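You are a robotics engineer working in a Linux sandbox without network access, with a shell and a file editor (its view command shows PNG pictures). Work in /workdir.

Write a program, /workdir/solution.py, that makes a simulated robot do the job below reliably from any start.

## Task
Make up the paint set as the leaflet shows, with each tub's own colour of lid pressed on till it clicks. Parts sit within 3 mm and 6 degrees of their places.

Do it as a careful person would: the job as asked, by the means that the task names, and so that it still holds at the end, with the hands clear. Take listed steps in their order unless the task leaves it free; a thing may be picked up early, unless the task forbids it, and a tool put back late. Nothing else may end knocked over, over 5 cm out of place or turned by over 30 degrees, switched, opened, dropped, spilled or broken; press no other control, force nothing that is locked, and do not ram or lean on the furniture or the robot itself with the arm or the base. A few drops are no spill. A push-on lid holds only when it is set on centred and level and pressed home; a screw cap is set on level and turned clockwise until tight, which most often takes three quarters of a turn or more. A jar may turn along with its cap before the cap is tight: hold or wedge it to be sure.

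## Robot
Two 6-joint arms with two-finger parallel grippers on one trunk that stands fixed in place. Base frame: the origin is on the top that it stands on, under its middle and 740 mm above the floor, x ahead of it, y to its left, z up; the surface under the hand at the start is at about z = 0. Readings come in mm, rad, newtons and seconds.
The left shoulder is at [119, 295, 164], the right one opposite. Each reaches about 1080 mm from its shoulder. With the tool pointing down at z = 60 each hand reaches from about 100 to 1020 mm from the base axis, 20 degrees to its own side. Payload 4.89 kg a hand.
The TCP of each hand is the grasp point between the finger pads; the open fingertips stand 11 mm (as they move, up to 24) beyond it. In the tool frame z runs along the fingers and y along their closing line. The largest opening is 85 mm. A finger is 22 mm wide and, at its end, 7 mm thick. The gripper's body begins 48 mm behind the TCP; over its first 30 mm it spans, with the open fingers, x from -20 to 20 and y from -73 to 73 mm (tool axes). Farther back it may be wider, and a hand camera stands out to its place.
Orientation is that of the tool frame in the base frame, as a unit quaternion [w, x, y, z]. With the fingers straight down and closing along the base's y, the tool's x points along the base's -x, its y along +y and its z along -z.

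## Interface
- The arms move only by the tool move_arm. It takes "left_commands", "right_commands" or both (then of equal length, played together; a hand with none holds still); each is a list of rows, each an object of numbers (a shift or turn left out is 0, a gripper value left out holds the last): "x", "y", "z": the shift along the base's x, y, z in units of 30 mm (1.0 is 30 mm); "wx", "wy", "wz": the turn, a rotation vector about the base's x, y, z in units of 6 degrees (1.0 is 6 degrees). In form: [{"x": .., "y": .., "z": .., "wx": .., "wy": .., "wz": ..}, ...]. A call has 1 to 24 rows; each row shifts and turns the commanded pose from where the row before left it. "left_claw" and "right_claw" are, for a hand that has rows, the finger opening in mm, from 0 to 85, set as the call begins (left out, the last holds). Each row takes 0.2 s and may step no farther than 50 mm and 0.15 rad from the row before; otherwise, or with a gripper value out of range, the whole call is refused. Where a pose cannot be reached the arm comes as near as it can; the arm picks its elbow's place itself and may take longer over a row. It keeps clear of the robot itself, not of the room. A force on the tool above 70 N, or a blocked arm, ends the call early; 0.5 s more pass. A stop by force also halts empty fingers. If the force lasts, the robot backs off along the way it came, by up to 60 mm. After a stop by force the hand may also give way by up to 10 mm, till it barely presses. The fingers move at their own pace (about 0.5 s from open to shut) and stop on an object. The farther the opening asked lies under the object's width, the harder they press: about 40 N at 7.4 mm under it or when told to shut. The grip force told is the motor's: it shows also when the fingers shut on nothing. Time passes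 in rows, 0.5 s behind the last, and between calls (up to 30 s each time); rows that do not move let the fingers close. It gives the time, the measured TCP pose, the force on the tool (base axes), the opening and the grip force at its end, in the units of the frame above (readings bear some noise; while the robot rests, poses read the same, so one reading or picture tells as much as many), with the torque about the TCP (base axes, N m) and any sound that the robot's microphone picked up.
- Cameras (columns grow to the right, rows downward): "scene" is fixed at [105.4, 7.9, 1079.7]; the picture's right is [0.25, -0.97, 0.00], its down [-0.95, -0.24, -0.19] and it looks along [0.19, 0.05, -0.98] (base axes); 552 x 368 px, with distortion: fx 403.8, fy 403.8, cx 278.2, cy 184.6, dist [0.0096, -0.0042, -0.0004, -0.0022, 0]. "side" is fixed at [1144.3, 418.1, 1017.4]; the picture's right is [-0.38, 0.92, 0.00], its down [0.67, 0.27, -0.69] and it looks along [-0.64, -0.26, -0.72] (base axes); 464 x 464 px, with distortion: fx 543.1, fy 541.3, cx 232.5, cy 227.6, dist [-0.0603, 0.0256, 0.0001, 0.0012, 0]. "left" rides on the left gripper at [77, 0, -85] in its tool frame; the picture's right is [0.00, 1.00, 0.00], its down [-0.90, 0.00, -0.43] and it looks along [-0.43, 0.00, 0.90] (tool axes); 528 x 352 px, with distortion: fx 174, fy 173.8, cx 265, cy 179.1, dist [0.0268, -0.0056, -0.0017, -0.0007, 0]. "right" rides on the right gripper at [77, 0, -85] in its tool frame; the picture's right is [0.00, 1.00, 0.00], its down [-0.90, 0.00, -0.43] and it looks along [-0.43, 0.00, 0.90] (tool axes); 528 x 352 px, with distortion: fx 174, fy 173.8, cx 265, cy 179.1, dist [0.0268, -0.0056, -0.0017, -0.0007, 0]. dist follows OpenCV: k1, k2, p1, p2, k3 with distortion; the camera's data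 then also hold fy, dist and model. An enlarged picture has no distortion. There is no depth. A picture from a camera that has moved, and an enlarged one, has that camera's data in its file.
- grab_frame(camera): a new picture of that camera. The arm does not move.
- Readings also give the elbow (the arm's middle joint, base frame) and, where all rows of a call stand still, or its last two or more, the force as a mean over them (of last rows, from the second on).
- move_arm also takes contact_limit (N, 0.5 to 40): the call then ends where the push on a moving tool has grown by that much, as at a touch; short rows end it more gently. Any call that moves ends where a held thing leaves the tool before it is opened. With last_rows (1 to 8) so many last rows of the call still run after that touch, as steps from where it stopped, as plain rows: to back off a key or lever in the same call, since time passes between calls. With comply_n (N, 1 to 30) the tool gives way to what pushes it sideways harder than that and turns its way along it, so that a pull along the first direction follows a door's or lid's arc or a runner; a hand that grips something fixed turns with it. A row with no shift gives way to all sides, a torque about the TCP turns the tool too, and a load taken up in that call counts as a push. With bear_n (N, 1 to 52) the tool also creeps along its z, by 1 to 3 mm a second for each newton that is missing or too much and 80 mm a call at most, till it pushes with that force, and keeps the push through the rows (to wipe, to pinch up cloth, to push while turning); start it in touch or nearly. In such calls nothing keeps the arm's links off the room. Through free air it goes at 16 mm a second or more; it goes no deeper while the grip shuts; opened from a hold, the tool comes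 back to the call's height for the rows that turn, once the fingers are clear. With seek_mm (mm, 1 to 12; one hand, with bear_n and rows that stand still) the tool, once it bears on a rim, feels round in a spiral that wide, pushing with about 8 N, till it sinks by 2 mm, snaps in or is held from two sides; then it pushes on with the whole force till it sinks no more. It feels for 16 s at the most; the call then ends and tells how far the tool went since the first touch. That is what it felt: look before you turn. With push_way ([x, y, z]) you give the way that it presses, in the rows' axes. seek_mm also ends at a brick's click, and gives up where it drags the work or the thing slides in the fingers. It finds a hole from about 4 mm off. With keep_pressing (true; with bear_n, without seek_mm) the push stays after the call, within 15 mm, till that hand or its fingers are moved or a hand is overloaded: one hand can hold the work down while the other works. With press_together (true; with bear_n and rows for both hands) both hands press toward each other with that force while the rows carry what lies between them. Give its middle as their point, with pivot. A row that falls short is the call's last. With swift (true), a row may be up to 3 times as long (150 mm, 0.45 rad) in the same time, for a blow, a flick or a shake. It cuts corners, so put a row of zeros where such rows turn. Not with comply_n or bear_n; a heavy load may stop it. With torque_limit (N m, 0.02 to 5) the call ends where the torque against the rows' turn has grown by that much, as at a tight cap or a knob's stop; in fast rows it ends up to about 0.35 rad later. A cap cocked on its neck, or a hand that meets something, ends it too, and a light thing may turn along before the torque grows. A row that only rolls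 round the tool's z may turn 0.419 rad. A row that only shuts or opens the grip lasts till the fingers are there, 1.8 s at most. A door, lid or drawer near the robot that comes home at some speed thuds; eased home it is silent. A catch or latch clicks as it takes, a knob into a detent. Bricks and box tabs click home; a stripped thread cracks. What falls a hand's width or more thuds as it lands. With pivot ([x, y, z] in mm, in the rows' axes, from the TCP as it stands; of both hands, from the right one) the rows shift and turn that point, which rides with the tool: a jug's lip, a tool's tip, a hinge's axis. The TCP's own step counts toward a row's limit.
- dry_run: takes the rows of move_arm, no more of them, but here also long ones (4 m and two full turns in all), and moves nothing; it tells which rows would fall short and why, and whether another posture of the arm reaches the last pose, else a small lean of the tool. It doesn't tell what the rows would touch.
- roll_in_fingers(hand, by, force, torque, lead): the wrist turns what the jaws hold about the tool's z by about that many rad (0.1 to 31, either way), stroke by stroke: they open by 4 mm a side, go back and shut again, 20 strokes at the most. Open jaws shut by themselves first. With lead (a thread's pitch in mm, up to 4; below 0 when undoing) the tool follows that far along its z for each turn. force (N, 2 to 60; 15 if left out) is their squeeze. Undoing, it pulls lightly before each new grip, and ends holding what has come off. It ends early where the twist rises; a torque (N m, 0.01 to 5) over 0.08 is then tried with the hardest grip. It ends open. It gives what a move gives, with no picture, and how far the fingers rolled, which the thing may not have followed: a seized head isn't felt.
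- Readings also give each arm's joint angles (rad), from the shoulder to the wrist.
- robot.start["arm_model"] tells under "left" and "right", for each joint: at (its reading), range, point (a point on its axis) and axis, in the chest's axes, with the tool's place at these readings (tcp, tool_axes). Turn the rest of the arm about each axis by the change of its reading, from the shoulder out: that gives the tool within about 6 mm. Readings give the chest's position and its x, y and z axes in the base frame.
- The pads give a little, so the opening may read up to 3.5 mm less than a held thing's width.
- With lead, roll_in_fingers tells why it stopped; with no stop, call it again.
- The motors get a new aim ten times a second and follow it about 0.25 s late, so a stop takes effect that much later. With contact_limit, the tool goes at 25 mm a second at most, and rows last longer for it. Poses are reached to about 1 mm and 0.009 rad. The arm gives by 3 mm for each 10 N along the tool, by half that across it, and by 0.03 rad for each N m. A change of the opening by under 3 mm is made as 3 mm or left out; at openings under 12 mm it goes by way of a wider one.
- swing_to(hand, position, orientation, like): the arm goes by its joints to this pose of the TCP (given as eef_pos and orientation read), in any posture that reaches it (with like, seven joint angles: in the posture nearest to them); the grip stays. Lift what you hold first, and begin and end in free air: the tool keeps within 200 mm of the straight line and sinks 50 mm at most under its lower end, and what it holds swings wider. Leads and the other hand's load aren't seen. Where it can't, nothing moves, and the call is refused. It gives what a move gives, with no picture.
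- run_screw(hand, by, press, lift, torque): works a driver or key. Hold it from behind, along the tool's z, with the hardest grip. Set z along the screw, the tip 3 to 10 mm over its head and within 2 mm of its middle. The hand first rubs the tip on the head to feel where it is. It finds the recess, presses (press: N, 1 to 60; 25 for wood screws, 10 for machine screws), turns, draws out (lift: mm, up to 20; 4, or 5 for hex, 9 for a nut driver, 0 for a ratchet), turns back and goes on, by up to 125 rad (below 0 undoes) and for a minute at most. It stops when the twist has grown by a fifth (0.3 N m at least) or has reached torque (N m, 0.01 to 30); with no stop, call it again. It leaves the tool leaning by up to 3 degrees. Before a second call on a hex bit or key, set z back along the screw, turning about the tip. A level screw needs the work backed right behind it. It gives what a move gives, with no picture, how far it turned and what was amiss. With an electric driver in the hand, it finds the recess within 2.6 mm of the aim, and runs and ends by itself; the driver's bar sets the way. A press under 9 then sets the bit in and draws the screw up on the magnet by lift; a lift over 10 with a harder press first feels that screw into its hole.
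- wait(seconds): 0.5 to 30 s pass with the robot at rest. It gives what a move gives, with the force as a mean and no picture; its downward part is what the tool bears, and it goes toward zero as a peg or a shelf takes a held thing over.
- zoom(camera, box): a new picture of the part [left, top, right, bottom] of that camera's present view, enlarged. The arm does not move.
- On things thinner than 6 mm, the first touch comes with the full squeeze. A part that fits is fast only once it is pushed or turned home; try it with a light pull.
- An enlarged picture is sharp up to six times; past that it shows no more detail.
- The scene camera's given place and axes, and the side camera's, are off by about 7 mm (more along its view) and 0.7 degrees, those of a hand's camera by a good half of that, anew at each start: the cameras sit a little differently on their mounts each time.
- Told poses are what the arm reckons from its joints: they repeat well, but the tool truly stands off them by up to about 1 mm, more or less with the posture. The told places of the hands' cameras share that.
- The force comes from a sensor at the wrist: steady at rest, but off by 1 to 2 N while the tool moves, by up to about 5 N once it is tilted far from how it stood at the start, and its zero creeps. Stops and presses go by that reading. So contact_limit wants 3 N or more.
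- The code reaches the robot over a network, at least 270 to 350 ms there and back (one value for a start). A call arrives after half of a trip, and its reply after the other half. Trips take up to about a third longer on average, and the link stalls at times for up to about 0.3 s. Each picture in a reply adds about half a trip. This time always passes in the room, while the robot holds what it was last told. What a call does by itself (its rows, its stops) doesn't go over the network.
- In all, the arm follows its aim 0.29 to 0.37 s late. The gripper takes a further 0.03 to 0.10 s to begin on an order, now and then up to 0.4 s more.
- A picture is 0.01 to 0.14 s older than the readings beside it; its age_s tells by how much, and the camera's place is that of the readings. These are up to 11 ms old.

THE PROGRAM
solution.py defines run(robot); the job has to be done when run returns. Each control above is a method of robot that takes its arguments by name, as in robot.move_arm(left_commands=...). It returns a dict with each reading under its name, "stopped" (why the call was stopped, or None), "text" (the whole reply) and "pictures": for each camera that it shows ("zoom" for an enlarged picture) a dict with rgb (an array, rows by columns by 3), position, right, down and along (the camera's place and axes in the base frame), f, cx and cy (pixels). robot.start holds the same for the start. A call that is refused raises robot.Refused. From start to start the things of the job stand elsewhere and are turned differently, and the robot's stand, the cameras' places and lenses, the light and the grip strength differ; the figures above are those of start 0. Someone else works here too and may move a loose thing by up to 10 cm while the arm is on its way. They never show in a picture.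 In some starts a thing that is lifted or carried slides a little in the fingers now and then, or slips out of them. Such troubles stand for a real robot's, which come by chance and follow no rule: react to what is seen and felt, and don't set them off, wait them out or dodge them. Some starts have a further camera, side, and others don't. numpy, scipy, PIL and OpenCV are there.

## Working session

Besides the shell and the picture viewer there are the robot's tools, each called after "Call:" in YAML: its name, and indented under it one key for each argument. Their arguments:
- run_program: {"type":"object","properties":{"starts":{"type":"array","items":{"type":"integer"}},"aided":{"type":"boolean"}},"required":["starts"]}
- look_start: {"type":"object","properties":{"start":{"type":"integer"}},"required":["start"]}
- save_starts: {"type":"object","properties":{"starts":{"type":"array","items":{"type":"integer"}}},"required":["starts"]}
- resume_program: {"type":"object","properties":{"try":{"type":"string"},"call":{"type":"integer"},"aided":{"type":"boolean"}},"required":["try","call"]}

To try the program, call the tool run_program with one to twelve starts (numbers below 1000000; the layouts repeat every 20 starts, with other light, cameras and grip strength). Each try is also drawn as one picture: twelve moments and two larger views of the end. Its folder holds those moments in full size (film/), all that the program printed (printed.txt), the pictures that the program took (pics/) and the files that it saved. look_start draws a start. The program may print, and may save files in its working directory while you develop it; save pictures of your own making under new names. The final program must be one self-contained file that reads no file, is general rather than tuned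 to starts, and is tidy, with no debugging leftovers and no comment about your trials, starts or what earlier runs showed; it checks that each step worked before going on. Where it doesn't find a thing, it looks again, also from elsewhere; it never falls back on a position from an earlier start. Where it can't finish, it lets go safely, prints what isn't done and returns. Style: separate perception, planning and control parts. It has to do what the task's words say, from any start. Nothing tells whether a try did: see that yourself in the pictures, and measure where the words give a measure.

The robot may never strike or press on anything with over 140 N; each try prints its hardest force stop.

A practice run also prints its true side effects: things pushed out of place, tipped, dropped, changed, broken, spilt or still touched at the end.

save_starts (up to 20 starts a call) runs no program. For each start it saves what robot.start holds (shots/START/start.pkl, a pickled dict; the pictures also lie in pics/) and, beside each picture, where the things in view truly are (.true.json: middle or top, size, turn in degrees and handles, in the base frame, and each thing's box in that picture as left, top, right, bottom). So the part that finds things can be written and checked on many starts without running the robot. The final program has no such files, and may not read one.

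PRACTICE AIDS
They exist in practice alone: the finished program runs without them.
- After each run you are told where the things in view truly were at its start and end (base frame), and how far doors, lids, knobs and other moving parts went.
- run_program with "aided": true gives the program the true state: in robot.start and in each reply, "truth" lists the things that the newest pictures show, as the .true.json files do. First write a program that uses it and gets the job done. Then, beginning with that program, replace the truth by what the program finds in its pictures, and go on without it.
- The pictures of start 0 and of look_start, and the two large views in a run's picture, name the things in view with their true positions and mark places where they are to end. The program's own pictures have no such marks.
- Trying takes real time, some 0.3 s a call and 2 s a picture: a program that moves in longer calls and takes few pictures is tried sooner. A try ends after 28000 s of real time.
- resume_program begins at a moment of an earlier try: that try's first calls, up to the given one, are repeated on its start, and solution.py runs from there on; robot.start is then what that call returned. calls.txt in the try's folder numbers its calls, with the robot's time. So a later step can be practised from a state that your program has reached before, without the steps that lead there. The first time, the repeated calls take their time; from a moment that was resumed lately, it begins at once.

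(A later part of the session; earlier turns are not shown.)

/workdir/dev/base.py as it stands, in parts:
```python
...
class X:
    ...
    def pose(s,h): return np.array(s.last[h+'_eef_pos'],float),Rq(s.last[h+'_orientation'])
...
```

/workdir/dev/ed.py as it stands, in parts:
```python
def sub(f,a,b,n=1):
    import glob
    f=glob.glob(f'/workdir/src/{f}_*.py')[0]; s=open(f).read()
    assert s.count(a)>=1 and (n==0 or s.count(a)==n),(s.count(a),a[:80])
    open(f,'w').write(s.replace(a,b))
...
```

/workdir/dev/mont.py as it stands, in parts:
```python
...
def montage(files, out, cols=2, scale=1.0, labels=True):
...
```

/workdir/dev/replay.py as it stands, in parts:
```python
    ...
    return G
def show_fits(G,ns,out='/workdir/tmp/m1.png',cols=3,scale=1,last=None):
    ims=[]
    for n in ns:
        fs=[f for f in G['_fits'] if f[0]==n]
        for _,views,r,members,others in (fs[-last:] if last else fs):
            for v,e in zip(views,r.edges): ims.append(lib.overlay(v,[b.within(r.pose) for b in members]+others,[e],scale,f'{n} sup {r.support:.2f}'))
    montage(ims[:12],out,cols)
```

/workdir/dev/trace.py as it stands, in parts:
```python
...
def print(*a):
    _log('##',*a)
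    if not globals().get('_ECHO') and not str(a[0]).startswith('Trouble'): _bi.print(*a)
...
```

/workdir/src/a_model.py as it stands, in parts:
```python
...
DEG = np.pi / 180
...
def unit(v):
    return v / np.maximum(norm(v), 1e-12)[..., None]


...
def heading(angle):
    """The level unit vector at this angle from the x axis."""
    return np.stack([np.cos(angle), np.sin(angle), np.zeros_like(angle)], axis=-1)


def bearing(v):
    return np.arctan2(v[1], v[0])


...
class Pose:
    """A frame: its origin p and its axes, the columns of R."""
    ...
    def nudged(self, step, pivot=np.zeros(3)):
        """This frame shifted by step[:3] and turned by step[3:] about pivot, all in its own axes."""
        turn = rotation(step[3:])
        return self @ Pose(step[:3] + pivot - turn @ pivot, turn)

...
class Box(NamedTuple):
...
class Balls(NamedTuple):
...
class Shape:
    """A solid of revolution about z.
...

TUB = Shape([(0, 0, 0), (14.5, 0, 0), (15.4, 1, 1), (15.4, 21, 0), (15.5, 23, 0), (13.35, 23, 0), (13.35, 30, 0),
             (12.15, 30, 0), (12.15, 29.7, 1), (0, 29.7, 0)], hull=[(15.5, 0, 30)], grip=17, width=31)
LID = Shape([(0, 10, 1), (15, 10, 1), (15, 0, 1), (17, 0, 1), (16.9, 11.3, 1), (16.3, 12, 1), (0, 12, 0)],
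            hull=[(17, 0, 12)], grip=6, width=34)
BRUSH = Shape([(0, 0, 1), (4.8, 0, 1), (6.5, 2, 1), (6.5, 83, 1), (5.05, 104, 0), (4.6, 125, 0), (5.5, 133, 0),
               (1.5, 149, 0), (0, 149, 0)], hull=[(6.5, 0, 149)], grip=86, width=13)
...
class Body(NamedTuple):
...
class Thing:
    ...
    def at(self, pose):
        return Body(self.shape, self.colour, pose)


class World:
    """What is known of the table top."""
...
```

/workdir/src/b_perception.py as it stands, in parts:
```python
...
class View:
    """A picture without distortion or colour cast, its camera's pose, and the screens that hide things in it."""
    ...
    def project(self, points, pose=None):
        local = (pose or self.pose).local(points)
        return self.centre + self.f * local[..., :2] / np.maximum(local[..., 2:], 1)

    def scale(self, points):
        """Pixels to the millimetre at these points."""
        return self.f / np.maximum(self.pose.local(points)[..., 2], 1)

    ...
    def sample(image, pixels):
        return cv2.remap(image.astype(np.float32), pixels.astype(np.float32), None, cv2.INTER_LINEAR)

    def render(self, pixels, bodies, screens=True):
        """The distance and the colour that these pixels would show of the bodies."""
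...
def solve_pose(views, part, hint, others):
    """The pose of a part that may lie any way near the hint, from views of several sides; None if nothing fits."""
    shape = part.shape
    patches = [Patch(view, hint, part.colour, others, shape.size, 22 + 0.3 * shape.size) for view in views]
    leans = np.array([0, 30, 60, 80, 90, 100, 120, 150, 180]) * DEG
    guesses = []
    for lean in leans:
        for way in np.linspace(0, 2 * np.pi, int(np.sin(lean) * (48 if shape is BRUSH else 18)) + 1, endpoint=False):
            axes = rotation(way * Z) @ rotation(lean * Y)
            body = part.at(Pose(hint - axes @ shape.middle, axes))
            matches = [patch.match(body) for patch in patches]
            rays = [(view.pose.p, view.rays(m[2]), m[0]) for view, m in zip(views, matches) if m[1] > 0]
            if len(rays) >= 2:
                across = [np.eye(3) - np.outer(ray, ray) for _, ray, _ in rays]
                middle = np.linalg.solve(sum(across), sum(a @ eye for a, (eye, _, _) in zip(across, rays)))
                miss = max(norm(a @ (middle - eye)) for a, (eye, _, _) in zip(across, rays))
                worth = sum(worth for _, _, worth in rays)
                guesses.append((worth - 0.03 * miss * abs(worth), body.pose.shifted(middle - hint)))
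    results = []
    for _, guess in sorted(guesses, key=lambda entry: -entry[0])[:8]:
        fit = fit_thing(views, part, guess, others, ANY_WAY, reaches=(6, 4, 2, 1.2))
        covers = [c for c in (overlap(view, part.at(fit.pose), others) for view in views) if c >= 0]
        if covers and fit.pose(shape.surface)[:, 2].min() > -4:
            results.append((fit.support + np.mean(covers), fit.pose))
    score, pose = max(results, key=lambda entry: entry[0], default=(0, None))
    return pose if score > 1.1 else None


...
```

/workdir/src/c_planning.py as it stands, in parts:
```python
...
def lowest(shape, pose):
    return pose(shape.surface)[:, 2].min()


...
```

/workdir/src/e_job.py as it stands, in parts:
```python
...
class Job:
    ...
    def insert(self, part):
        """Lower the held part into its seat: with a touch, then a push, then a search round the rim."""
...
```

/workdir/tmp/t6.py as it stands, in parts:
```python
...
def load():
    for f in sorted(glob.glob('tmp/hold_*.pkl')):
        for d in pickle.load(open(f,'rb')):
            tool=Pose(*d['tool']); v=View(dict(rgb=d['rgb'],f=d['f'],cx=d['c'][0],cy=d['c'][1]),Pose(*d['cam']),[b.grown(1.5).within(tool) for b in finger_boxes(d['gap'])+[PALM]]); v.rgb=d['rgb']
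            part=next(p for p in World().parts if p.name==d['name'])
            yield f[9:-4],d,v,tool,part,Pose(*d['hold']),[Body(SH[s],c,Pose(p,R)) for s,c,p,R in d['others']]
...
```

```bash
cd /workdir; cat dev/build.sh dev/trace.py dev/tr.sh dev/resume.py dev/lib.py dev/ed.py tmp/b_drop.py; cat dev/mont.py
```

```text
#!/bin/bash
# build.sh [final]
cd /workdir; cat src/[a-e]_*.py > solution.py
[ "$1" = final ] || cat dev/trace.py $2 >> solution.py
python3 -c "import ast;ast.parse(open('/workdir/solution.py').read())"; wc -l solution.py


# ---- development tracing (not part of the final program) ----
import pickle as _pk, time as _tm, traceback as _tb, builtins as _bi
_out=[]; _rec=[]
def _log(*a):
    s=' '.join(str(x) for x in a); _out.append(s)
    if globals().get('_ECHO'): _bi.print(s)
def print(*a):
    _log('##',*a)
    if not globals().get('_ECHO') and not str(a[0]).startswith('Trouble'): _bi.print(*a)
def _P(p): return 'None' if p is None else f"{np.round(p.p,1).tolist()} lean{np.degrees(min(p.lean,np.pi-p.lean) if p.lean>2.2 and 0 else p.lean):.0f} yaw{np.degrees(bearing(p.R[:,0])):.0f}"
_states={}
def _pl(p): return None if p is None else (p.p.tolist(),p.R.tolist())
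def _up(p): return None if p is None else Pose(p[0],np.array(p[1]))
def _state(job):
    w=job.world
    return dict(holder=_pl(w.holder),stand=_pl(w.stand),bib=w.brush_in_block,shift=job.scene_shift.tolist(),active=job.hand and job.hand.side,
      things={t.name:(_pl(t.pose),None if t.hint is None else list(map(float,t.hint)),t.placed,getattr(t,'upset',False)) for t in w.parts+[w.block]},
      hands={h.side:(_pl(h.aim),h.claw,_pl(h.camera),h.calibrated,h.part and h.part.name,_pl(h.hold)) for h in job.hands.values()})
def _restore(job,s):
    w=job.world; w.holder,w.stand,w.brush_in_block,job.scene_shift=_up(s['holder']),_up(s['stand']),s['bib'],np.array(s['shift'])
    T={t.name:t for t in w.parts+[w.block]}
    for n,(p,h,pl,up) in s['things'].items(): T[n].pose,T[n].hint,T[n].placed,T[n].upset=_up(p),None if h is None else np.array(h),pl,up
    for h in job.hands.values():
        a,h.claw,c,h.calibrated,p,ho=s['hands'][h.side]; h.aim,h.camera,h.part,h.hold=_up(a),_up(c),T.get(p),_up(ho)
        if h.side==s['active']: job.hand=h
    return T
class _Rec:
    def __init__(s,r): s._r=r; s.start=r.start; s.Refused=r.Refused; s.n=0; s.truth={}; s.t=0; s.keep('start',{},r.start)
    def keep(s,name,kw,rep):
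        for t in rep.get('truth',[]): s.truth[t['name']]=t
        s.t=rep.get('t',s.t)
        c=dict(rep); c['pictures']={k:dict({a:b for a,b in v.items() if a!='rgb'},shape=np.shape(v['rgb'])) for k,v in rep.get('pictures',{}).items()}
        _rec.append((name,kw,c))
    def __getattr__(s,name):
        def f(**kw):
            if '_job' in globals(): _states[s.n]=_state(_job)
            rep=getattr(s._r,name)(**kw); s.n+=1; s.keep(name,kw,rep)
            heard=[l for l in rep['text'].splitlines() if l.startswith('heard')]
            if name=='dry_run' and 'fall short' in rep['text']: _log(f'    [{s.n}] dry',rep['text'][:130].replace('\n',' '))
            if name=='move_arm' and (rep['stopped'] or heard or 'contact_limit' in kw or 'bear_n' in kw):
                h='left' if 'left_commands' in kw else 'right'
                _log(f'    [{s.n}] t{s.t} lim',kw.get('contact_limit'),rep[h+'_eef_pos'],'F',rep[h+'_ft_force'],'gap',rep[h+'_finger_gap'],*heard,(rep['stopped'] or '').split('; the comm')[0].split('hand): ')[-1].replace('the force on the tool changed by as much as was asked','touch')[:70])
                if 'bear_n' in kw: _log('      SEEK',[l for l in rep['text'].splitlines() if 'first touch' in l])
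            elif heard: _log(f'    [{s.n}]',*heard)
            return rep
        return f
def _true(job,part):
    n=part.name.replace(' tub',' paint tub').replace(' lid',' tub lid'); n='chubby brush' if n=='brush' else n
    t=job.link.robot.truth.get(n); return f"TRUE {t['centre']} tilt{t['tilt']} z{t['foot_top_z']}" if t else ''
def _wrap(cls,name,post):
    f=getattr(cls,name)
    def g(self,*a,**k):
        r=f(self,*a,**k); m=post(self,r,*a)
        if m: _log(f'  [{_R.n}] t{_R.t} {name}:',m)
        return r
    setattr(cls,name,g)
_fits=[]
_ff=fit_frame
def fit_frame(views,guess,members,others,*a,**k):
    r=_ff(views,guess,members,others,*a,**k); _fits.append((_R.n,views,r,members,others))
    if not globals().get('_ECHO'): del _fits[:-3]
    return r
def _sup(): r=_fits[-1][2]; return f'sup{r.support:.2f}/{sum(e.expected for e in r.edges)}'
_wrap(Job,'calibrate',lambda s,r:f"{s.hand.side} {np.round(s.hand.camera.p-CAMERA.p,1)} {np.round(np.degrees(rotation_vector(CAMERA.R.T@s.hand.camera.R)),2)} holder {_P(s.world.holder)}")
_wrap(Job,'survey',lambda s,r:f"stand {_P(s.world.stand)}")
_wrap(Job,'prepare',lambda s,r:f"shift {s.scene_shift.round(1)} missing {[p.name for p in s.world.missing()]} strangers {[b.centres[0].round() for b in s.world.strangers]}")
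_wrap(Job,'measure',lambda s,r,p:f"{p.name} {_P(p.pose)} {_sup()} {_true(s,p)}")
_wrap(Job,'examine',lambda s,r,p,h:f"{p.name} hint {h.round()} -> {_P(p.pose)} {_true(s,p)}")
_wrap(Job,'take',lambda s,r,p,pl:f"{p.name} {pl.arm.side} {'seat' if pl.to_seat else 'TABLE'} hold {s.hand.hold.p.round(1)} pitch {np.degrees(upright_pitch(s.hand.hold)):.1f} gap {s.hand.gap}")
_wrap(Job,'measure_hold',lambda s,r,*a:f"{s.hand.hold.p.round(1)} pitch {np.degrees(upright_pitch(s.hand.hold)):.1f} {_sup()} {_true(s,s.hand.part)}")
_wrap(Job,'hover',lambda s,r,p:f"goal {r.p.round(1)} holder {s.world.holder.p[:2].round(1)} {np.degrees(bearing(s.world.holder.R[:,0])):.1f} {_sup()}")
_wrap(Job,'is_seated',lambda s,r,p,v:f"{p.name} {r} off {(s.world.holder@p.seat).local(_fits[-1][2].pose.p).round(1)} lean {np.degrees(_fits[-1][2].pose.lean):.1f} {_sup()} {_true(s,p)}")
_solves=[]
_sp=solve_pose
def solve_pose(views,part,hint,others,*a,**k):
    r=_sp(views,part,hint,others,*a,**k)
    n=part.name.replace(' tub',' paint tub').replace(' lid',' tub lid'); n='chubby brush' if n=='brush' else n
    sh=lambda b:next(k for k in ('TUB','LID','BRUSH','BLOCK','RING','SOCKET') if globals()[k] is b.shape)
    _solves.append(dict(n=_R.n,name=part.name,hint=hint,truth=_R.truth.get(n),result=_pl(r),holder=_pl(_job.world.holder),others=[(sh(b),b.colour,_pl(b.pose)) for b in others],
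        views=[dict(rgb=v.raw,f=v.f,c=v.centre,cam=_pl(v.pose),screens=[('box',_pl(s.pose),s.half) if isinstance(s,Box) else ('balls',s.centres,s.radii) for s in v.screens]) for v in views]))
    return r
_vi=View.__init__
def _vinit(self,p,*a): _vi(self,p,*a); self.raw=np.asarray(p['rgb'])
View.__init__=_vinit
_wrap(Job,'press_lid',lambda s,r,p:f"{p.name} {r}")
_wrap(Job,'set_down',lambda s,r,*a,**k:'done')
_mv=World.move
def _move(self,thing,pose):
    if thing.pose and norm(thing.pose.p-pose.p)>10: _log(f'  [{_R.n}] MOVED {thing.name} {thing.pose.p.round()} -> {pose.p.round()}')
    _mv(self,thing,pose)
World.move=_move
_run=run
def run(robot):
    global _R,_job
    _R=_Rec(robot); t=_tm.process_time()
    try:
        if '_RESUME' in globals():
            st=dict(robot.start); st['arm_model']=_RESUME['arm_model']; st['pictures']={k:dict(v,rgb=np.full(v['shape'],99,np.uint8)) for k,v in _RESUME['pictures'].items()}
            for k,v in _RESUME['readings'].items(): st.setdefault(k,v)
            _R.start=st; _R.truth.update(_RESUME['truth']); _job=Job(_R); T=_restore(_job,_RESUME['state']); _job.prepare=lambda:None
        else: _job=Job(_R); T={t.name:t for t in _job.world.parts+[_job.world.block]}
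        if '_body' in globals(): _body(_job,T)
        else: _job.run()
    except Exception as e:
        _log(_tb.format_exc())
        if globals().get('_ECHO'): raise
        _bi.print('CRASH',repr(e))
    finally:
        _log(f'END t{_R.t} calls {_R.n} cpu {_tm.process_time()-t:.0f}')
        if not globals().get('_ECHO'):
            open('trace.txt','w').write('\n'.join(_out)+'\n'); _pk.dump(_rec,open('rec.pkl','wb')); _pk.dump(_states,open('states.pkl','wb')); _pk.dump(_solves,open('solves.pkl','wb'))
#!/bin/bash
grep -v "lim 5 .*gap [0-9.]* $\|hover:\|is_seated: .* True\|SEEK\|lim 4\|lim 16\|lim 9\|measure_hold" $1/trace.txt | sed 's/F \[[^]]*\]//; s/\.0\([],]\)/\1/g; s/right hand would fall short: //; s/left hand would fall short: //; s/^ *//; s/^\(\[[0-9]*\]\) t[0-9.]*/\1/' | cut -c1-150 | awk '{k=$0; sub(/^\[[0-9]*\]/,"",k); if(k!=p) print; p=k}'
"""resume.py RUN N [body.py ...]: build solution.py that goes on from the state after call N of RUN"""
import sys,os,pickle,subprocess,numpy as np
d,n=sys.argv[1],int(sys.argv[2]); rec=pickle.load(open(d+'/rec.pkl','rb')); state=pickle.load(open(d+'/states.pkl','rb'))[n]
pl=lambda x: x.tolist() if isinstance(x,np.ndarray) else float(x) if isinstance(x,np.floating) else {k:pl(v) for k,v in x.items()} if isinstance(x,dict) else [pl(v) for v in x] if isinstance(x,(list,tuple)) else bool(x) if isinstance(x,np.bool_) else x
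S=rec[0][2]; truth={}; readings={}
for _,_,r in rec[:n+1]:
    for t in r.get('truth',[]): truth[t['name']]=t
    if 'left_eef_pos' in r: readings={k:v for k,v in r.items() if k.startswith(('left_','right_'))}
R=dict(arm_model=S['arm_model'],pictures={k:dict(S['pictures'][k],shape=S['pictures'][k].get('shape',(352,528,3))) for k in ('left','right')},truth=truth,readings=readings,state=state)
open('/workdir/tmp/_resume.py','w').write('\n_RESUME='+repr(pl(R))+'\n'+''.join(open(f).read() for f in sys.argv[3:]))
subprocess.run(['/workdir/dev/build.sh','dev','/workdir/tmp/_resume.py'])
import sys,pickle,glob,json,time,numpy as np,cv2
sys.path.insert(0,'/workdir/dev')
from mont import montage
from util import start,truth,loadpic
for _f in sorted(glob.glob('/workdir/src/[a-e]_*.py')): exec(compile(open(_f).read(),_f,'exec'),globals())
np.set_printoptions(precision=2,suppress=True,linewidth=170)
def Rq(q): return Rotation.from_quat([q[1],q[2],q[3],q[0]]).as_matrix()
def told(pic):
    U,_,V=np.linalg.svd(np.c_[pic['right'],pic['down'],pic['along']]); return Pose(pic['position'],U@V)
def logview(l,mount):
    tool=Pose(l['pos'],told(l['pic']).R@CAMERA.R.T)
    v=View(l['pic'],tool@mount,[b.grown(1.5).within(tool) for b in finger_boxes(l['gap'])+[PALM]]); v.rgb=l['pic']['rgb']; v.tool=tool
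    return v
def overlay(view,bodies,edges=(),scale=1,text=''):
    im=cv2.resize(view.rgb[:,:,::-1],None,fx=scale,fy=scale,interpolation=cv2.INTER_CUBIC).copy(); H,W=im.shape[:2]
    px=(np.stack(np.meshgrid(np.arange(W),np.arange(H)),-1)+.5)/scale-.5
    d=np.zeros((H,W)); c=np.zeros((H,W),int)
    for r in range(0,H,60): d[r:r+60],c[r:r+60]=view.render(px[r:r+60],bodies)
    e=np.zeros((H,W),bool); e[1:]|=c[1:]!=c[:-1]; e[:,1:]|=c[:,1:]!=c[:,:-1]
    d=np.minimum(d,5000); e2=np.zeros((H,W),bool); e2[1:]|=abs(d[1:]-d[:-1])>6; e2[:,1:]|=abs(d[:,1:]-d[:,:-1])>6
    im[e2&(c!=HIDDEN)]=(0,255,0); im[e]=(255,255,0); im[c==HIDDEN]=im[c==HIDDEN]//2+np.array([0,0,50],np.uint8)
    for E in edges:
        for u in E.pixels: cv2.circle(im,tuple((((u+.5)*scale-.5)*16).astype(int)),16,(255,0,255),-1,cv2.LINE_AA,4)
    cv2.putText(im,text,(4,18),0,0.55,(0,255,255),1)
    return im
def sub(f,a,b,n=1):
    import glob
    f=glob.glob(f'/workdir/src/{f}_*.py')[0]; s=open(f).read()
    assert s.count(a)>=1 and (n==0 or s.count(a)==n),(s.count(a),a[:80])
    open(f,'w').write(s.replace(a,b))
def cut(f,a,b,new):
    import glob
    f=glob.glob(f'/workdir/src/{f}_*.py')[0]; s=open(f).read()
    assert s.count(a)==1,(s.count(a),a); i=s.index(a); j=s.index(b,i+1) if b else len(s)
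    open(f,'w').write(s[:i]+new+s[j:])

_hv=Job.hover; _dropped=set(); _rng=None
_P_DROP=0.75
def _hover(self,part):
    global _rng
    hand=self.hand
    if _rng is None: _rng=np.random.default_rng(int(abs(self.world.holder.p[0])//10)+_SEED)
    if part.name not in _dropped and (_dropped.add(part.name) or _rng.random()<_P_DROP):
        for _ in range(30):
            over=_rng.random()<0.5
            place=self.world.holder(np.array([_rng.uniform(-90,130),_rng.uniform(-60,60),0])) if over else hand.aim.p+_rng.uniform(0.1,0.7)*(self.world.holder.p-hand.aim.p)+_rng.normal(0,15,3)
            pitch=_rng.choice([0,0,15,-25,35,-45,55])*DEG*(0.3 if part.shape is BRUSH else 1)
            goal=Pose([*place[:2],hand.aim.p[2]+4],hand.aim.R@rotation(pitch*Y))
            try: self.go(goal); break
            except Blocked: pass
        self.planner.refused.clear()
        v=_rng.uniform(0,14)*heading(np.array(_rng.uniform(0,6.3)))
        path=[hand.aim.shifted(v*k) for k in (1,2)]
        if self.planner.room(hand.arm,path,45,self.planner.obstacles(hand.arm))<0: path=[hand.aim]*2
        hand.follow(path+path[-1:],part.shape.width+8); hand.set_claw(part.shape.width-9)
        _log('   DROP',part.name,'over holder' if over else 'over table',round(np.degrees(pitch)))
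        hand.travel([hand.aim])
    return _hv(self,part)
Job.hover=_hover
_SEED=0
import sys, cv2, numpy as np
def montage(files, out, cols=2, scale=1.0, labels=True):
    ims=[]
    for f in files:
        im = cv2.imread(f) if isinstance(f,str) else f
        if im is None: continue
        if scale!=1: im=cv2.resize(im,None,fx=scale,fy=scale,interpolation=cv2.INTER_CUBIC if scale>1 else cv2.INTER_AREA)
        if labels and isinstance(f,str): cv2.putText(im,f[-34:],(4,14),0,0.45,(0,255,255),1)
        ims.append(im)
    h=max(i.shape[0] for i in ims); w=max(i.shape[1] for i in ims)
    rows=(len(ims)+cols-1)//cols
    M=np.zeros((rows*h,cols*w,3),np.uint8)
    for k,i in enumerate(ims):
        r,c=divmod(k,cols); M[r*h:r*h+i.shape[0],c*w:c*w+i.shape[1]]=i
    cv2.imwrite(out,M)
if __name__=='__main__':
    montage(sys.argv[4:],sys.argv[1],int(sys.argv[2]),float(sys.argv[3]))
```

```bash
cd /workdir; cat > tmp/s1.py <<'EOF'
import sys; sys.path.insert(0,'/workdir/dev')
from lib import *
for s in (4,5,6):
    S=pickle.load(open(f'/workdir/runs/012_start{s}/solves.pkl','rb'))
    for i,e in enumerate(S):
        t=e['truth']; r=e['result']
        rp=None if r is None else Pose(r[0],np.array(r[1]))
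        sh=TUB if 'tub' in e['name'] else LID if 'lid' in e['name'] else BRUSH
        print(s,i,e['n'],e['name'],len(e['views']),'T',t and (t['centre'],t['tilt'],t['yaw']),'R',None if rp is None else (rp(sh.middle).round().tolist(),round(np.degrees(rp.lean))))
print(t)
EOF
python3 tmp/s1.py; ls runs/012_start4; tail -20 runs/012_start4/printed.txt
```

```text
4 0 57 yellow tub 3 T ([153.0, 75.0, 16.0], 90, -3.0) R ([153.0, 75.0, 16.0], 91)
4 1 70 yellow tub 3 T ([153.0, 75.0, 16.0], 90, -3.0) R ([153.0, 75.0, 15.0], 91)
4 2 83 yellow tub 3 T ([153.0, 75.0, 16.0], 90, -3.0) R ([153.0, 75.0, 15.0], 91)
4 3 96 yellow tub 3 T ([153.0, 75.0, 16.0], 90, -3.0) R ([153.0, 75.0, 15.0], 91)
4 4 126 orange tub 3 T ([7.0, 127.0, 16.0], 90, -78.0) R ([6.0, 127.0, 15.0], 89)
4 5 178 orange tub 3 T ([391.0, -91.0, 15.0], 0, -139.0) R ([391.0, -91.0, 14.0], 0)
4 6 223 red tub 3 T ([220.0, -15.0, 24.0], 90, 135.0) R ([219.0, -15.0, 24.0], 93)
4 7 236 red tub 3 T ([220.0, -15.0, 24.0], 90, 135.0) R ([219.0, -15.0, 23.0], 93)
4 8 249 red tub 3 T ([220.0, -15.0, 24.0], 90, 135.0) R ([219.0, -15.0, 23.0], 93)
4 9 262 red tub 3 T ([220.0, -15.0, 24.0], 90, 135.0) R ([219.0, -15.0, 23.0], 93)
4 10 322 blue tub 3 T ([353.0, 26.0, 15.0], 90, 166.0) R ([354.0, 25.0, 16.0], 92)
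4 11 336 blue tub 3 T ([353.0, 26.0, 15.0], 90, 166.0) R ([352.0, 17.0, 15.0], 90)
4 12 350 blue tub 3 T ([353.0, 26.0, 15.0], 90, 166.0) R ([352.0, 17.0, 15.0], 90)
4 13 364 blue tub 3 T ([353.0, 26.0, 15.0], 90, 166.0) R ([351.0, 18.0, 15.0], 91)
4 14 395 green tub 3 T ([338.0, 142.0, 16.0], 90, 87.0) R ([338.0, 141.0, 16.0], 92)
4 15 428 green tub 3 T ([392.0, 181.0, 15.0], 0, 39.0) R ([392.0, 181.0, 14.0], 0)
4 16 474 orange lid 3 T ([222.0, 79.0, 20.0], 24, 71.0) R ([223.0, 78.0, 20.0], 23)
4 17 541 green lid 3 T ([94.0, 131.0, 6.0], 0, -133.0) R ([94.0, 131.0, 5.0], 180)
4 18 555 green lid 3 T ([94.0, 131.0, 6.0], 0, -133.0) R ([94.0, 131.0, 5.0], 179)
4 19 573 green lid 3 T ([94.0, 131.0, 6.0], 0, -133.0) R ([94.0, 131.0, 5.0], 178)
4 20 595 green lid 3 T ([94.0, 131.0, 6.0], 0, -133.0) R ([94.0, 131.0, 5.0], 180)
4 21 624 brush 3 T ([360.0, 82.0, 10.0], 94, -85.0) R ([361.0, 82.0, 9.0], 94)
4 22 649 brush 3 T ([360.0, 81.0, 10.0], 94, -85.0) R ([361.0, 80.0, 9.0], 94)
5 0 76 orange tub 3 T ([198.0, 267.0, 16.0], 90, 1.0) R ([197.0, 267.0, 16.0], 90)
5 1 110 orange tub 3 T ([389.0, 148.0, 15.0], 0, -64.0) R ([388.0, 148.0, 15.0], 0)
5 2 157 red tub 3 T ([262.0, 432.0, 16.0], 90, -110.0) R ([261.0, 432.0, 16.0], 92)
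5 3 189 red tub 3 T ([391.0, 149.0, 15.0], 0, -60.0) R ([390.0, 149.0, 15.0], 0)
5 4 235 purple tub 3 T ([450.0, 401.0, 16.0], 90, 71.0) R ([450.0, 401.0, 16.0], 92)
5 5 285 green tub 3 T ([352.0, -11.0, 16.0], 90, 125.0) R ([344.0, -15.0, 15.0], 90)
5 6 306 green tub 3 T ([352.0, -11.0, 16.0], 90, 125.0) R ([351.0, -11.0, 16.0], 93)
5 7 340 green tub 3 T ([333.0, -91.0, 15.0], 0, 76.0) R ([333.0, -91.0, 14.0], 0)
5 8 386 yellow lid 3 T ([130.0, -37.0, 11.0], 18, -114.0) R ([129.0, -38.0, 11.0], 18)
5 9 439 orange lid 3 T ([325.0, -107.0, 6.0], 0, 130.0) R ([324.0, -107.0, 6.0], 1)
5 10 486 red lid 3 T ([242.0, 82.0, 25.0], 90, 20.0) R ([242.0, 81.0, 25.0], 90)
5 11 517 blue lid 3 T ([283.0, -131.0, 6.0], 180, 54.0) R ([282.0, -131.0, 6.0], 179)
5 12 535 blue lid 3 T ([283.0, -131.0, 6.0], 180, 54.0) R ([282.0, -131.0, 6.0], 180)
5 13 555 blue lid 3 T ([283.0, -131.0, 6.0], 180, 54.0) R ([282.0, -131.0, 6.0], 179)
5 14 572 blue lid 3 T ([283.0, -131.0, 6.0], 180, 54.0) R ([282.0, -131.0, 6.0], 179)
5 15 607 green lid 3 T ([327.0, -233.0, 14.0], 34, -11.0) R ([327.0, -233.0, 14.0], 33)
5 16 651 brush 3 T ([427.0, -44.0, 75.0], 0, -89.0) R None
5 17 663 brush 3 T ([427.0, -44.0, 75.0], 0, -89.0) R ([427.0, -43.0, 75.0], 1)
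6 0 57 yellow tub 3 T ([389.0, -20.0, 15.0], 0, 60.0) R ([388.0, -20.0, 14.0], 0)
6 1 102 orange tub 3 T ([239.0, -78.0, 27.0], 119, -75.0) R ([239.0, -78.0, 27.0], 119)
6 2 134 orange tub 3 T ([361.0, 90.0, 15.0], 90, -75.0) R ([361.0, 90.0, 15.0], 90)
6 3 161 orange tub 3 T ([360.0, 90.0, 15.0], 0, -101.0) R ([360.0, 90.0, 14.0], 0)
6 4 227 red tub 3 T ([157.0, -249.0, 16.0], 90, 50.0) R ([157.0, -248.0, 16.0], 92)
6 5 269 red tub 3 T ([151.0, 91.0, 15.0], 0, 68.0) R ([150.0, 91.0, 14.0], 0)
6 6 355 green tub 3 T ([317.0, 182.0, 15.0], 180, 116.0) R None
6 7 400 green tub 3 T ([317.0, 182.0, 15.0], 180, 116.0) R None
6 8 416 green tub 3 T ([317.0, 182.0, 15.0], 180, 116.0) R ([316.0, 179.0, 18.0], 116)
6 9 434 green tub 3 T ([317.0, 182.0, 15.0], 180, 116.0) R None
6 10 494 yellow lid 3 T ([398.0, -223.0, 6.0], 180, -3.0) R ([397.0, -222.0, 7.0], 1)
6 11 546 yellow lid 3 T ([151.0, 89.0, 6.0], 180, -49.0) R ([150.0, 90.0, 7.0], 2)
6 12 597 yellow lid 3 T ([151.0, 90.0, 6.0], 180, -35.0) R ([150.0, 90.0, 7.0], 0)
6 13 648 yellow lid 3 T ([151.0, 90.0, 6.0], 180, -34.0) R ([150.0, 91.0, 7.0], 0)
6 14 755 purple lid 3 T ([352.0, -359.0, 6.0], 0, -131.0) R ([352.0, -225.0, 6.0], 178)
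6 15 772 purple lid 3 T ([352.0, -359.0, 6.0], 0, -131.0) R ([352.0, -225.0, 6.0], 178)
6 16 789 purple lid 3 T ([352.0, -359.0, 6.0], 0, -131.0) R ([352.0, -225.0, 6.0], 179)
6 17 806 purple lid 3 T ([352.0, -359.0, 6.0], 0, -131.0) R ([352.0, -225.0, 6.0], 179)
6 18 1000 brush 3 T ([526.0, -124.0, 83.0], 0, -99.0) R ([398.0, 152.0, 7.0], 90)
6 19 1175 brush 3 T ([526.0, -124.0, 83.0], 0, -99.0) R ([298.0, 89.0, 7.0], 90)
6 20 1320 brush 3 T ([526.0, -124.0, 83.0], 0, -99.0) R ([299.0, 91.0, 6.0], 90)
6 21 1446 brush 3 T ([526.0, -124.0, 83.0], 0, -99.0) R ([299.0, 91.0, 7.0], 91)
{'name': 'chubby brush', 'centre': [526.0, -124.0, 83.0], 'size': [13.0, 13.0, 149.0], 'yaw': -99.0, 'tilt': 0, 'foot_top_z': [8.0, 157.0]}
calls.txt
film
film.png
pics
printed.txt
rec.pkl
solution.py
solves.pkl
states.pkl
trace.txt
Not done: yellow tub, red tub, blue tub, yellow lid, red lid, blue lid, green lid, brush.
```

```bash
cd /workdir; cat > dev/solves.py <<'EOF'
import sys; sys.path.insert(0,'/workdir/dev')
from lib import *
def UP(p): return Pose(p[0],np.array(p[1]))
def load(run,i):
    e=pickle.load(open(f'/workdir/runs/{run}/solves.pkl','rb'))[i]
    views=[]
    for v in e['views']:
        sc=[Box(UP(s[1]),s[2]) if s[0]=='box' else Balls(s[1],s[2]) for s in v['screens']]
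        w=View(dict(rgb=v['rgb'],f=v['f'],cx=v['c'][0],cy=v['c'][1]),UP(v['cam']),sc); w.rgb=v['rgb']; views.append(w)
    W=World(); W.holder=UP(e['holder']); part=next(p for p in W.parts if p.name==e['name'])
    others=[Body(globals()[s],c,UP(p)) for s,c,p in e['others']]
    return e,views,part,others,W
def crop(v,p,r=45,size=260):
    u=v.project(np.array(p,float)); s=r*v.scale(np.array(p,float)); k=size/(2*s)
    M=np.array([[k,0,size/2-k*u[0]],[0,k,size/2-k*u[1]]])
    return cv2.warpAffine(v.rgb[:,:,::-1],M,(size,size),flags=cv2.INTER_CUBIC)
EOF
cat > tmp/s2.py <<'EOF'
exec(open('/workdir/dev/solves.py').read())
ims=[]
for run,i in (('012_start4',17),('012_start5',11),('012_start6',10),('012_start6',11),('012_start5',9),('012_start6',14),('012_start6',6),('012_start4',10)):
    e,views,part,others,W=load(run,i)
    c=e['truth']['centre'] if i!=14 else [352,-225,6]
    for v in views:
        im=crop(v,c,32); cv2.putText(im,f"{e['name']} tilt {e['truth']['tilt']}",(3,14),0,.5,(0,255,255),1); ims.append(im)
montage(ims,'/workdir/tmp/m1.png',6)
EOF
python3 tmp/s2.py
```

```text
(no output)
```

View /workdir/tmp/m1.png

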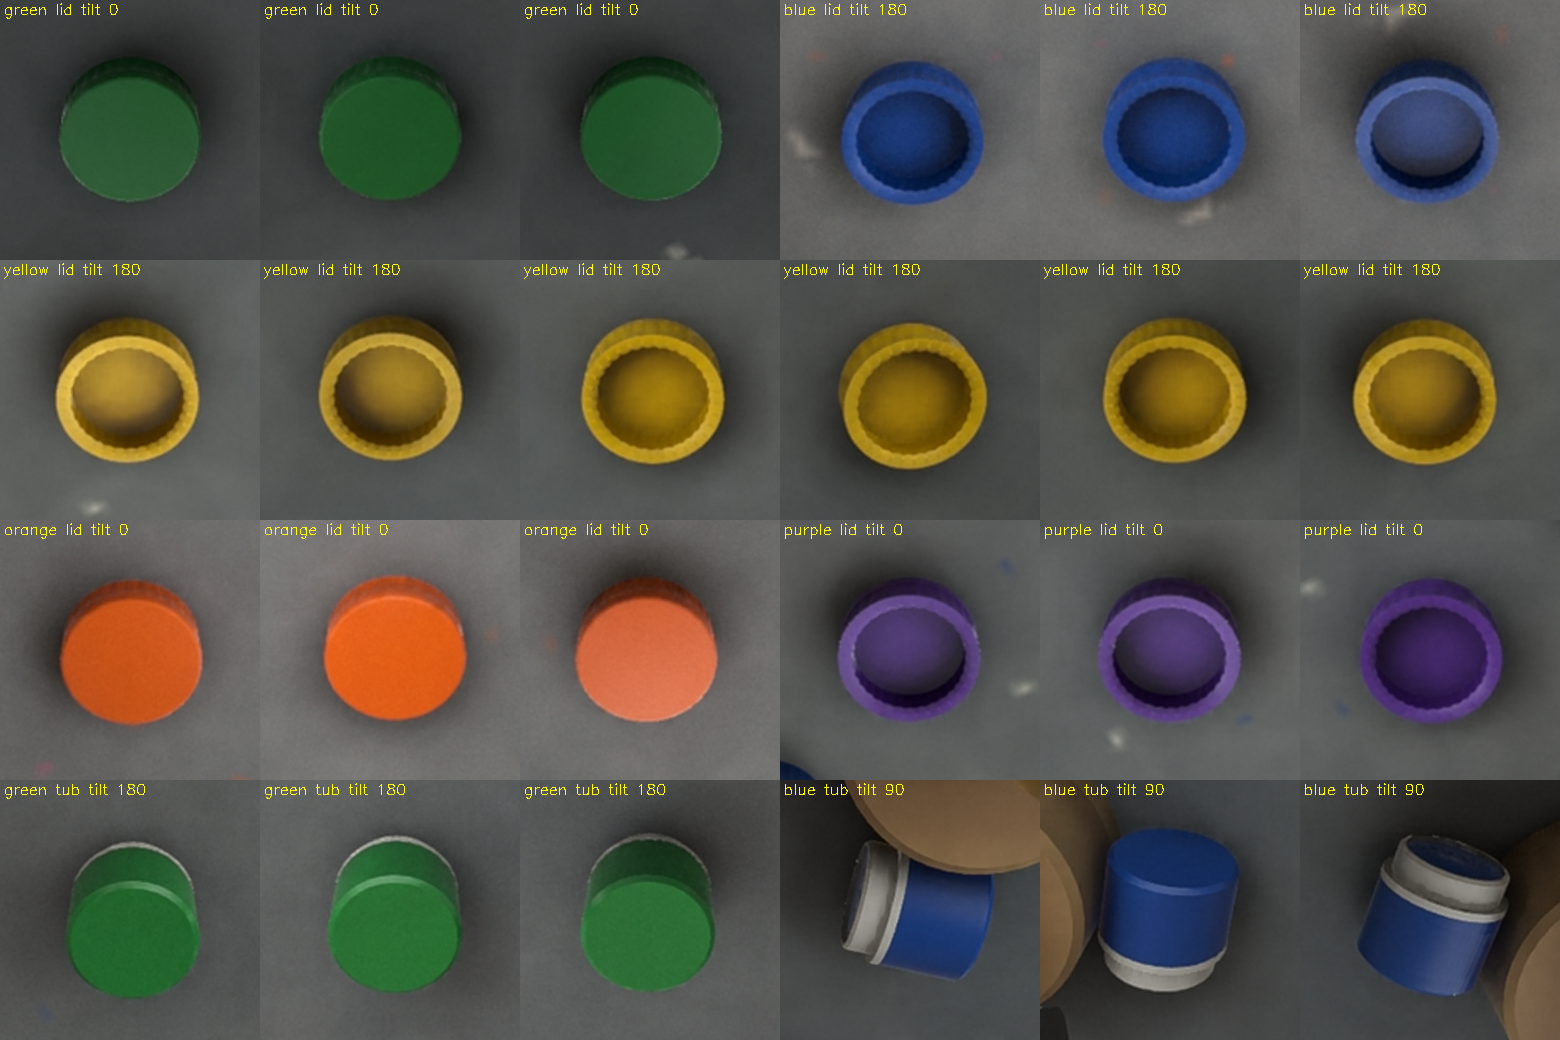

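```bash
cd /workdir; cat > tmp/e.py <<'EOF'
import sys; sys.path.insert(0,'/workdir/dev')
from ed import *
sub('a',"TUB = Shape([(0, 0, 0), (14.5, 0, 0), (15.4, 1, 1),","TUB = Shape([(0, 0, 1), (14.5, 0, 1), (15.4, 1, 1),")
sub('a',"(0, 10, 1), (15, 10, 1), (15, 0, 1)","(0, 10, 1), (13.7, 10, 1), (13.7, 0, 1)")
sub('b','''def solve_pose(''','''def right_way_round(views, lid, pose, others):
    """The pose or its reverse: a lid's outline is the same both ways, but its open face has a bright rim."""
    circle, doubt = heading(np.arange(36) * np.pi / 18), 0
    for view in views:
        facing = unit(view.pose.p - pose(lid.shape.middle)) @ pose.axis
        face = lid.shape.middle * (2 if facing > 0 else 0)
        pixels = view.project(pose(np.array([15.3 * circle, 11.5 * circle]) + face))
        seen = (view.render(pixels, others + [lid.at(pose)])[1] == lid.colour).all(0)
        if abs(facing) > 0.3 and seen.sum() > 12:
            rim, inside = view.sample(view.grey, pixels)[:, seen]
            hollow = np.mean(abs(np.log((inside + 5) / (rim + 5))))
            doubt += facing * (min(hollow, 0.2) - 0.1)
            if DEBUG: print(round(facing,2), seen.sum(), round(hollow,3))
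    return pose.nudged(np.array([0, 0, 0, np.pi, 0, 0]), lid.shape.middle) if doubt > 0 else pose


def solve_pose(''')
sub('b',"""    return pose if score > 1.1 else None
""","""    if score < 1.1:
        return None
    return right_way_round(views, part, pose, others) if shape is LID else pose
""")
EOF
python3 tmp/e.py; cat > tmp/s3.py <<'EOF'
exec(open('/workdir/dev/solves.py').read())
DEBUG=1
L={4:[0,4,5,6,10,11,13,14,16,17,21],5:[0,4,5,6,8,9,10,11,15,16],6:[1,2,6,7,10,11,14,18,19]}
for s in L:
  for i in L[s]:
    e,views,part,others,W=load(f'012_start{s}',i); t0=time.process_time()
    r=solve_pose(views,part,e['hint'],others); t=e['truth']
    print(s,i,e['name'],'T',t['centre'],t['tilt'],'R',r and (r(part.shape.middle).round(1),round(r.lean/DEG),round(bearing(r.axis)/DEG),round(lowest(part.shape,r),1)),round(time.process_time()-t0,1),flush=True)
EOF
python3 tmp/s3.py
```

```text
4 0 yellow tub T [153.0, 75.0, 16.0] 90 R (array([153.2,  74.6,  15.6]), 91, -93, np.float64(-0.2)) 6.2
4 4 orange tub T [7.0, 127.0, 16.0] 90 R (array([  6.4, 126.6,  15. ]), 89, -168, np.float64(-0.6)) 6.2
4 5 orange tub T [391.0, -91.0, 15.0] 0 R (array([390.6, -91.2,  14.5]), 0, 61, np.float64(-0.6)) 6.8
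4 6 red tub T [220.0, -15.0, 24.0] 90 R (array([219.3, -14.8,  23.7]), 92, 44, np.float64(7.6)) 5.5
4 10 blue tub T [353.0, 26.0, 15.0] 90 R (array([353.6,  25.4,  15.6]), 92, 75, np.float64(-0.5)) 6.0
4 11 blue tub T [353.0, 26.0, 15.0] 90 R (array([353.4,  25.2,  15.3]), 92, 76, np.float64(-0.7)) 7.1
4 13 blue tub T [353.0, 26.0, 15.0] 90 R (array([353.4,  25.3,  15.1]), 92, 75, np.float64(-0.8)) 6.6
4 14 green tub T [338.0, 142.0, 16.0] 90 R (array([338.2, 141.3,  15.5]), 91, -4, np.float64(-0.3)) 5.9Traceback (most recent call last):
  File "/workdir/tmp/s3.py", line 7, in <module>
    r=solve_pose(views,part,e['hint'],others); t=e['truth']
  File "/workdir/src/b_perception.py", line 370, in solve_pose
    return right_way_round(views, part, pose, others) if shape is LID else pose
           ~~~~~~~~~~~~~~~^^^^^^^^^^^^^^^^^^^^^^^^^^^
  File "/workdir/src/b_perception.py", line 339, in right_way_round
    if DEBUG: print(round(facing,2), seen.sum(), round(hollow,3))
       ^^^^^
NameError: name 'DEBUG' is not defined
```

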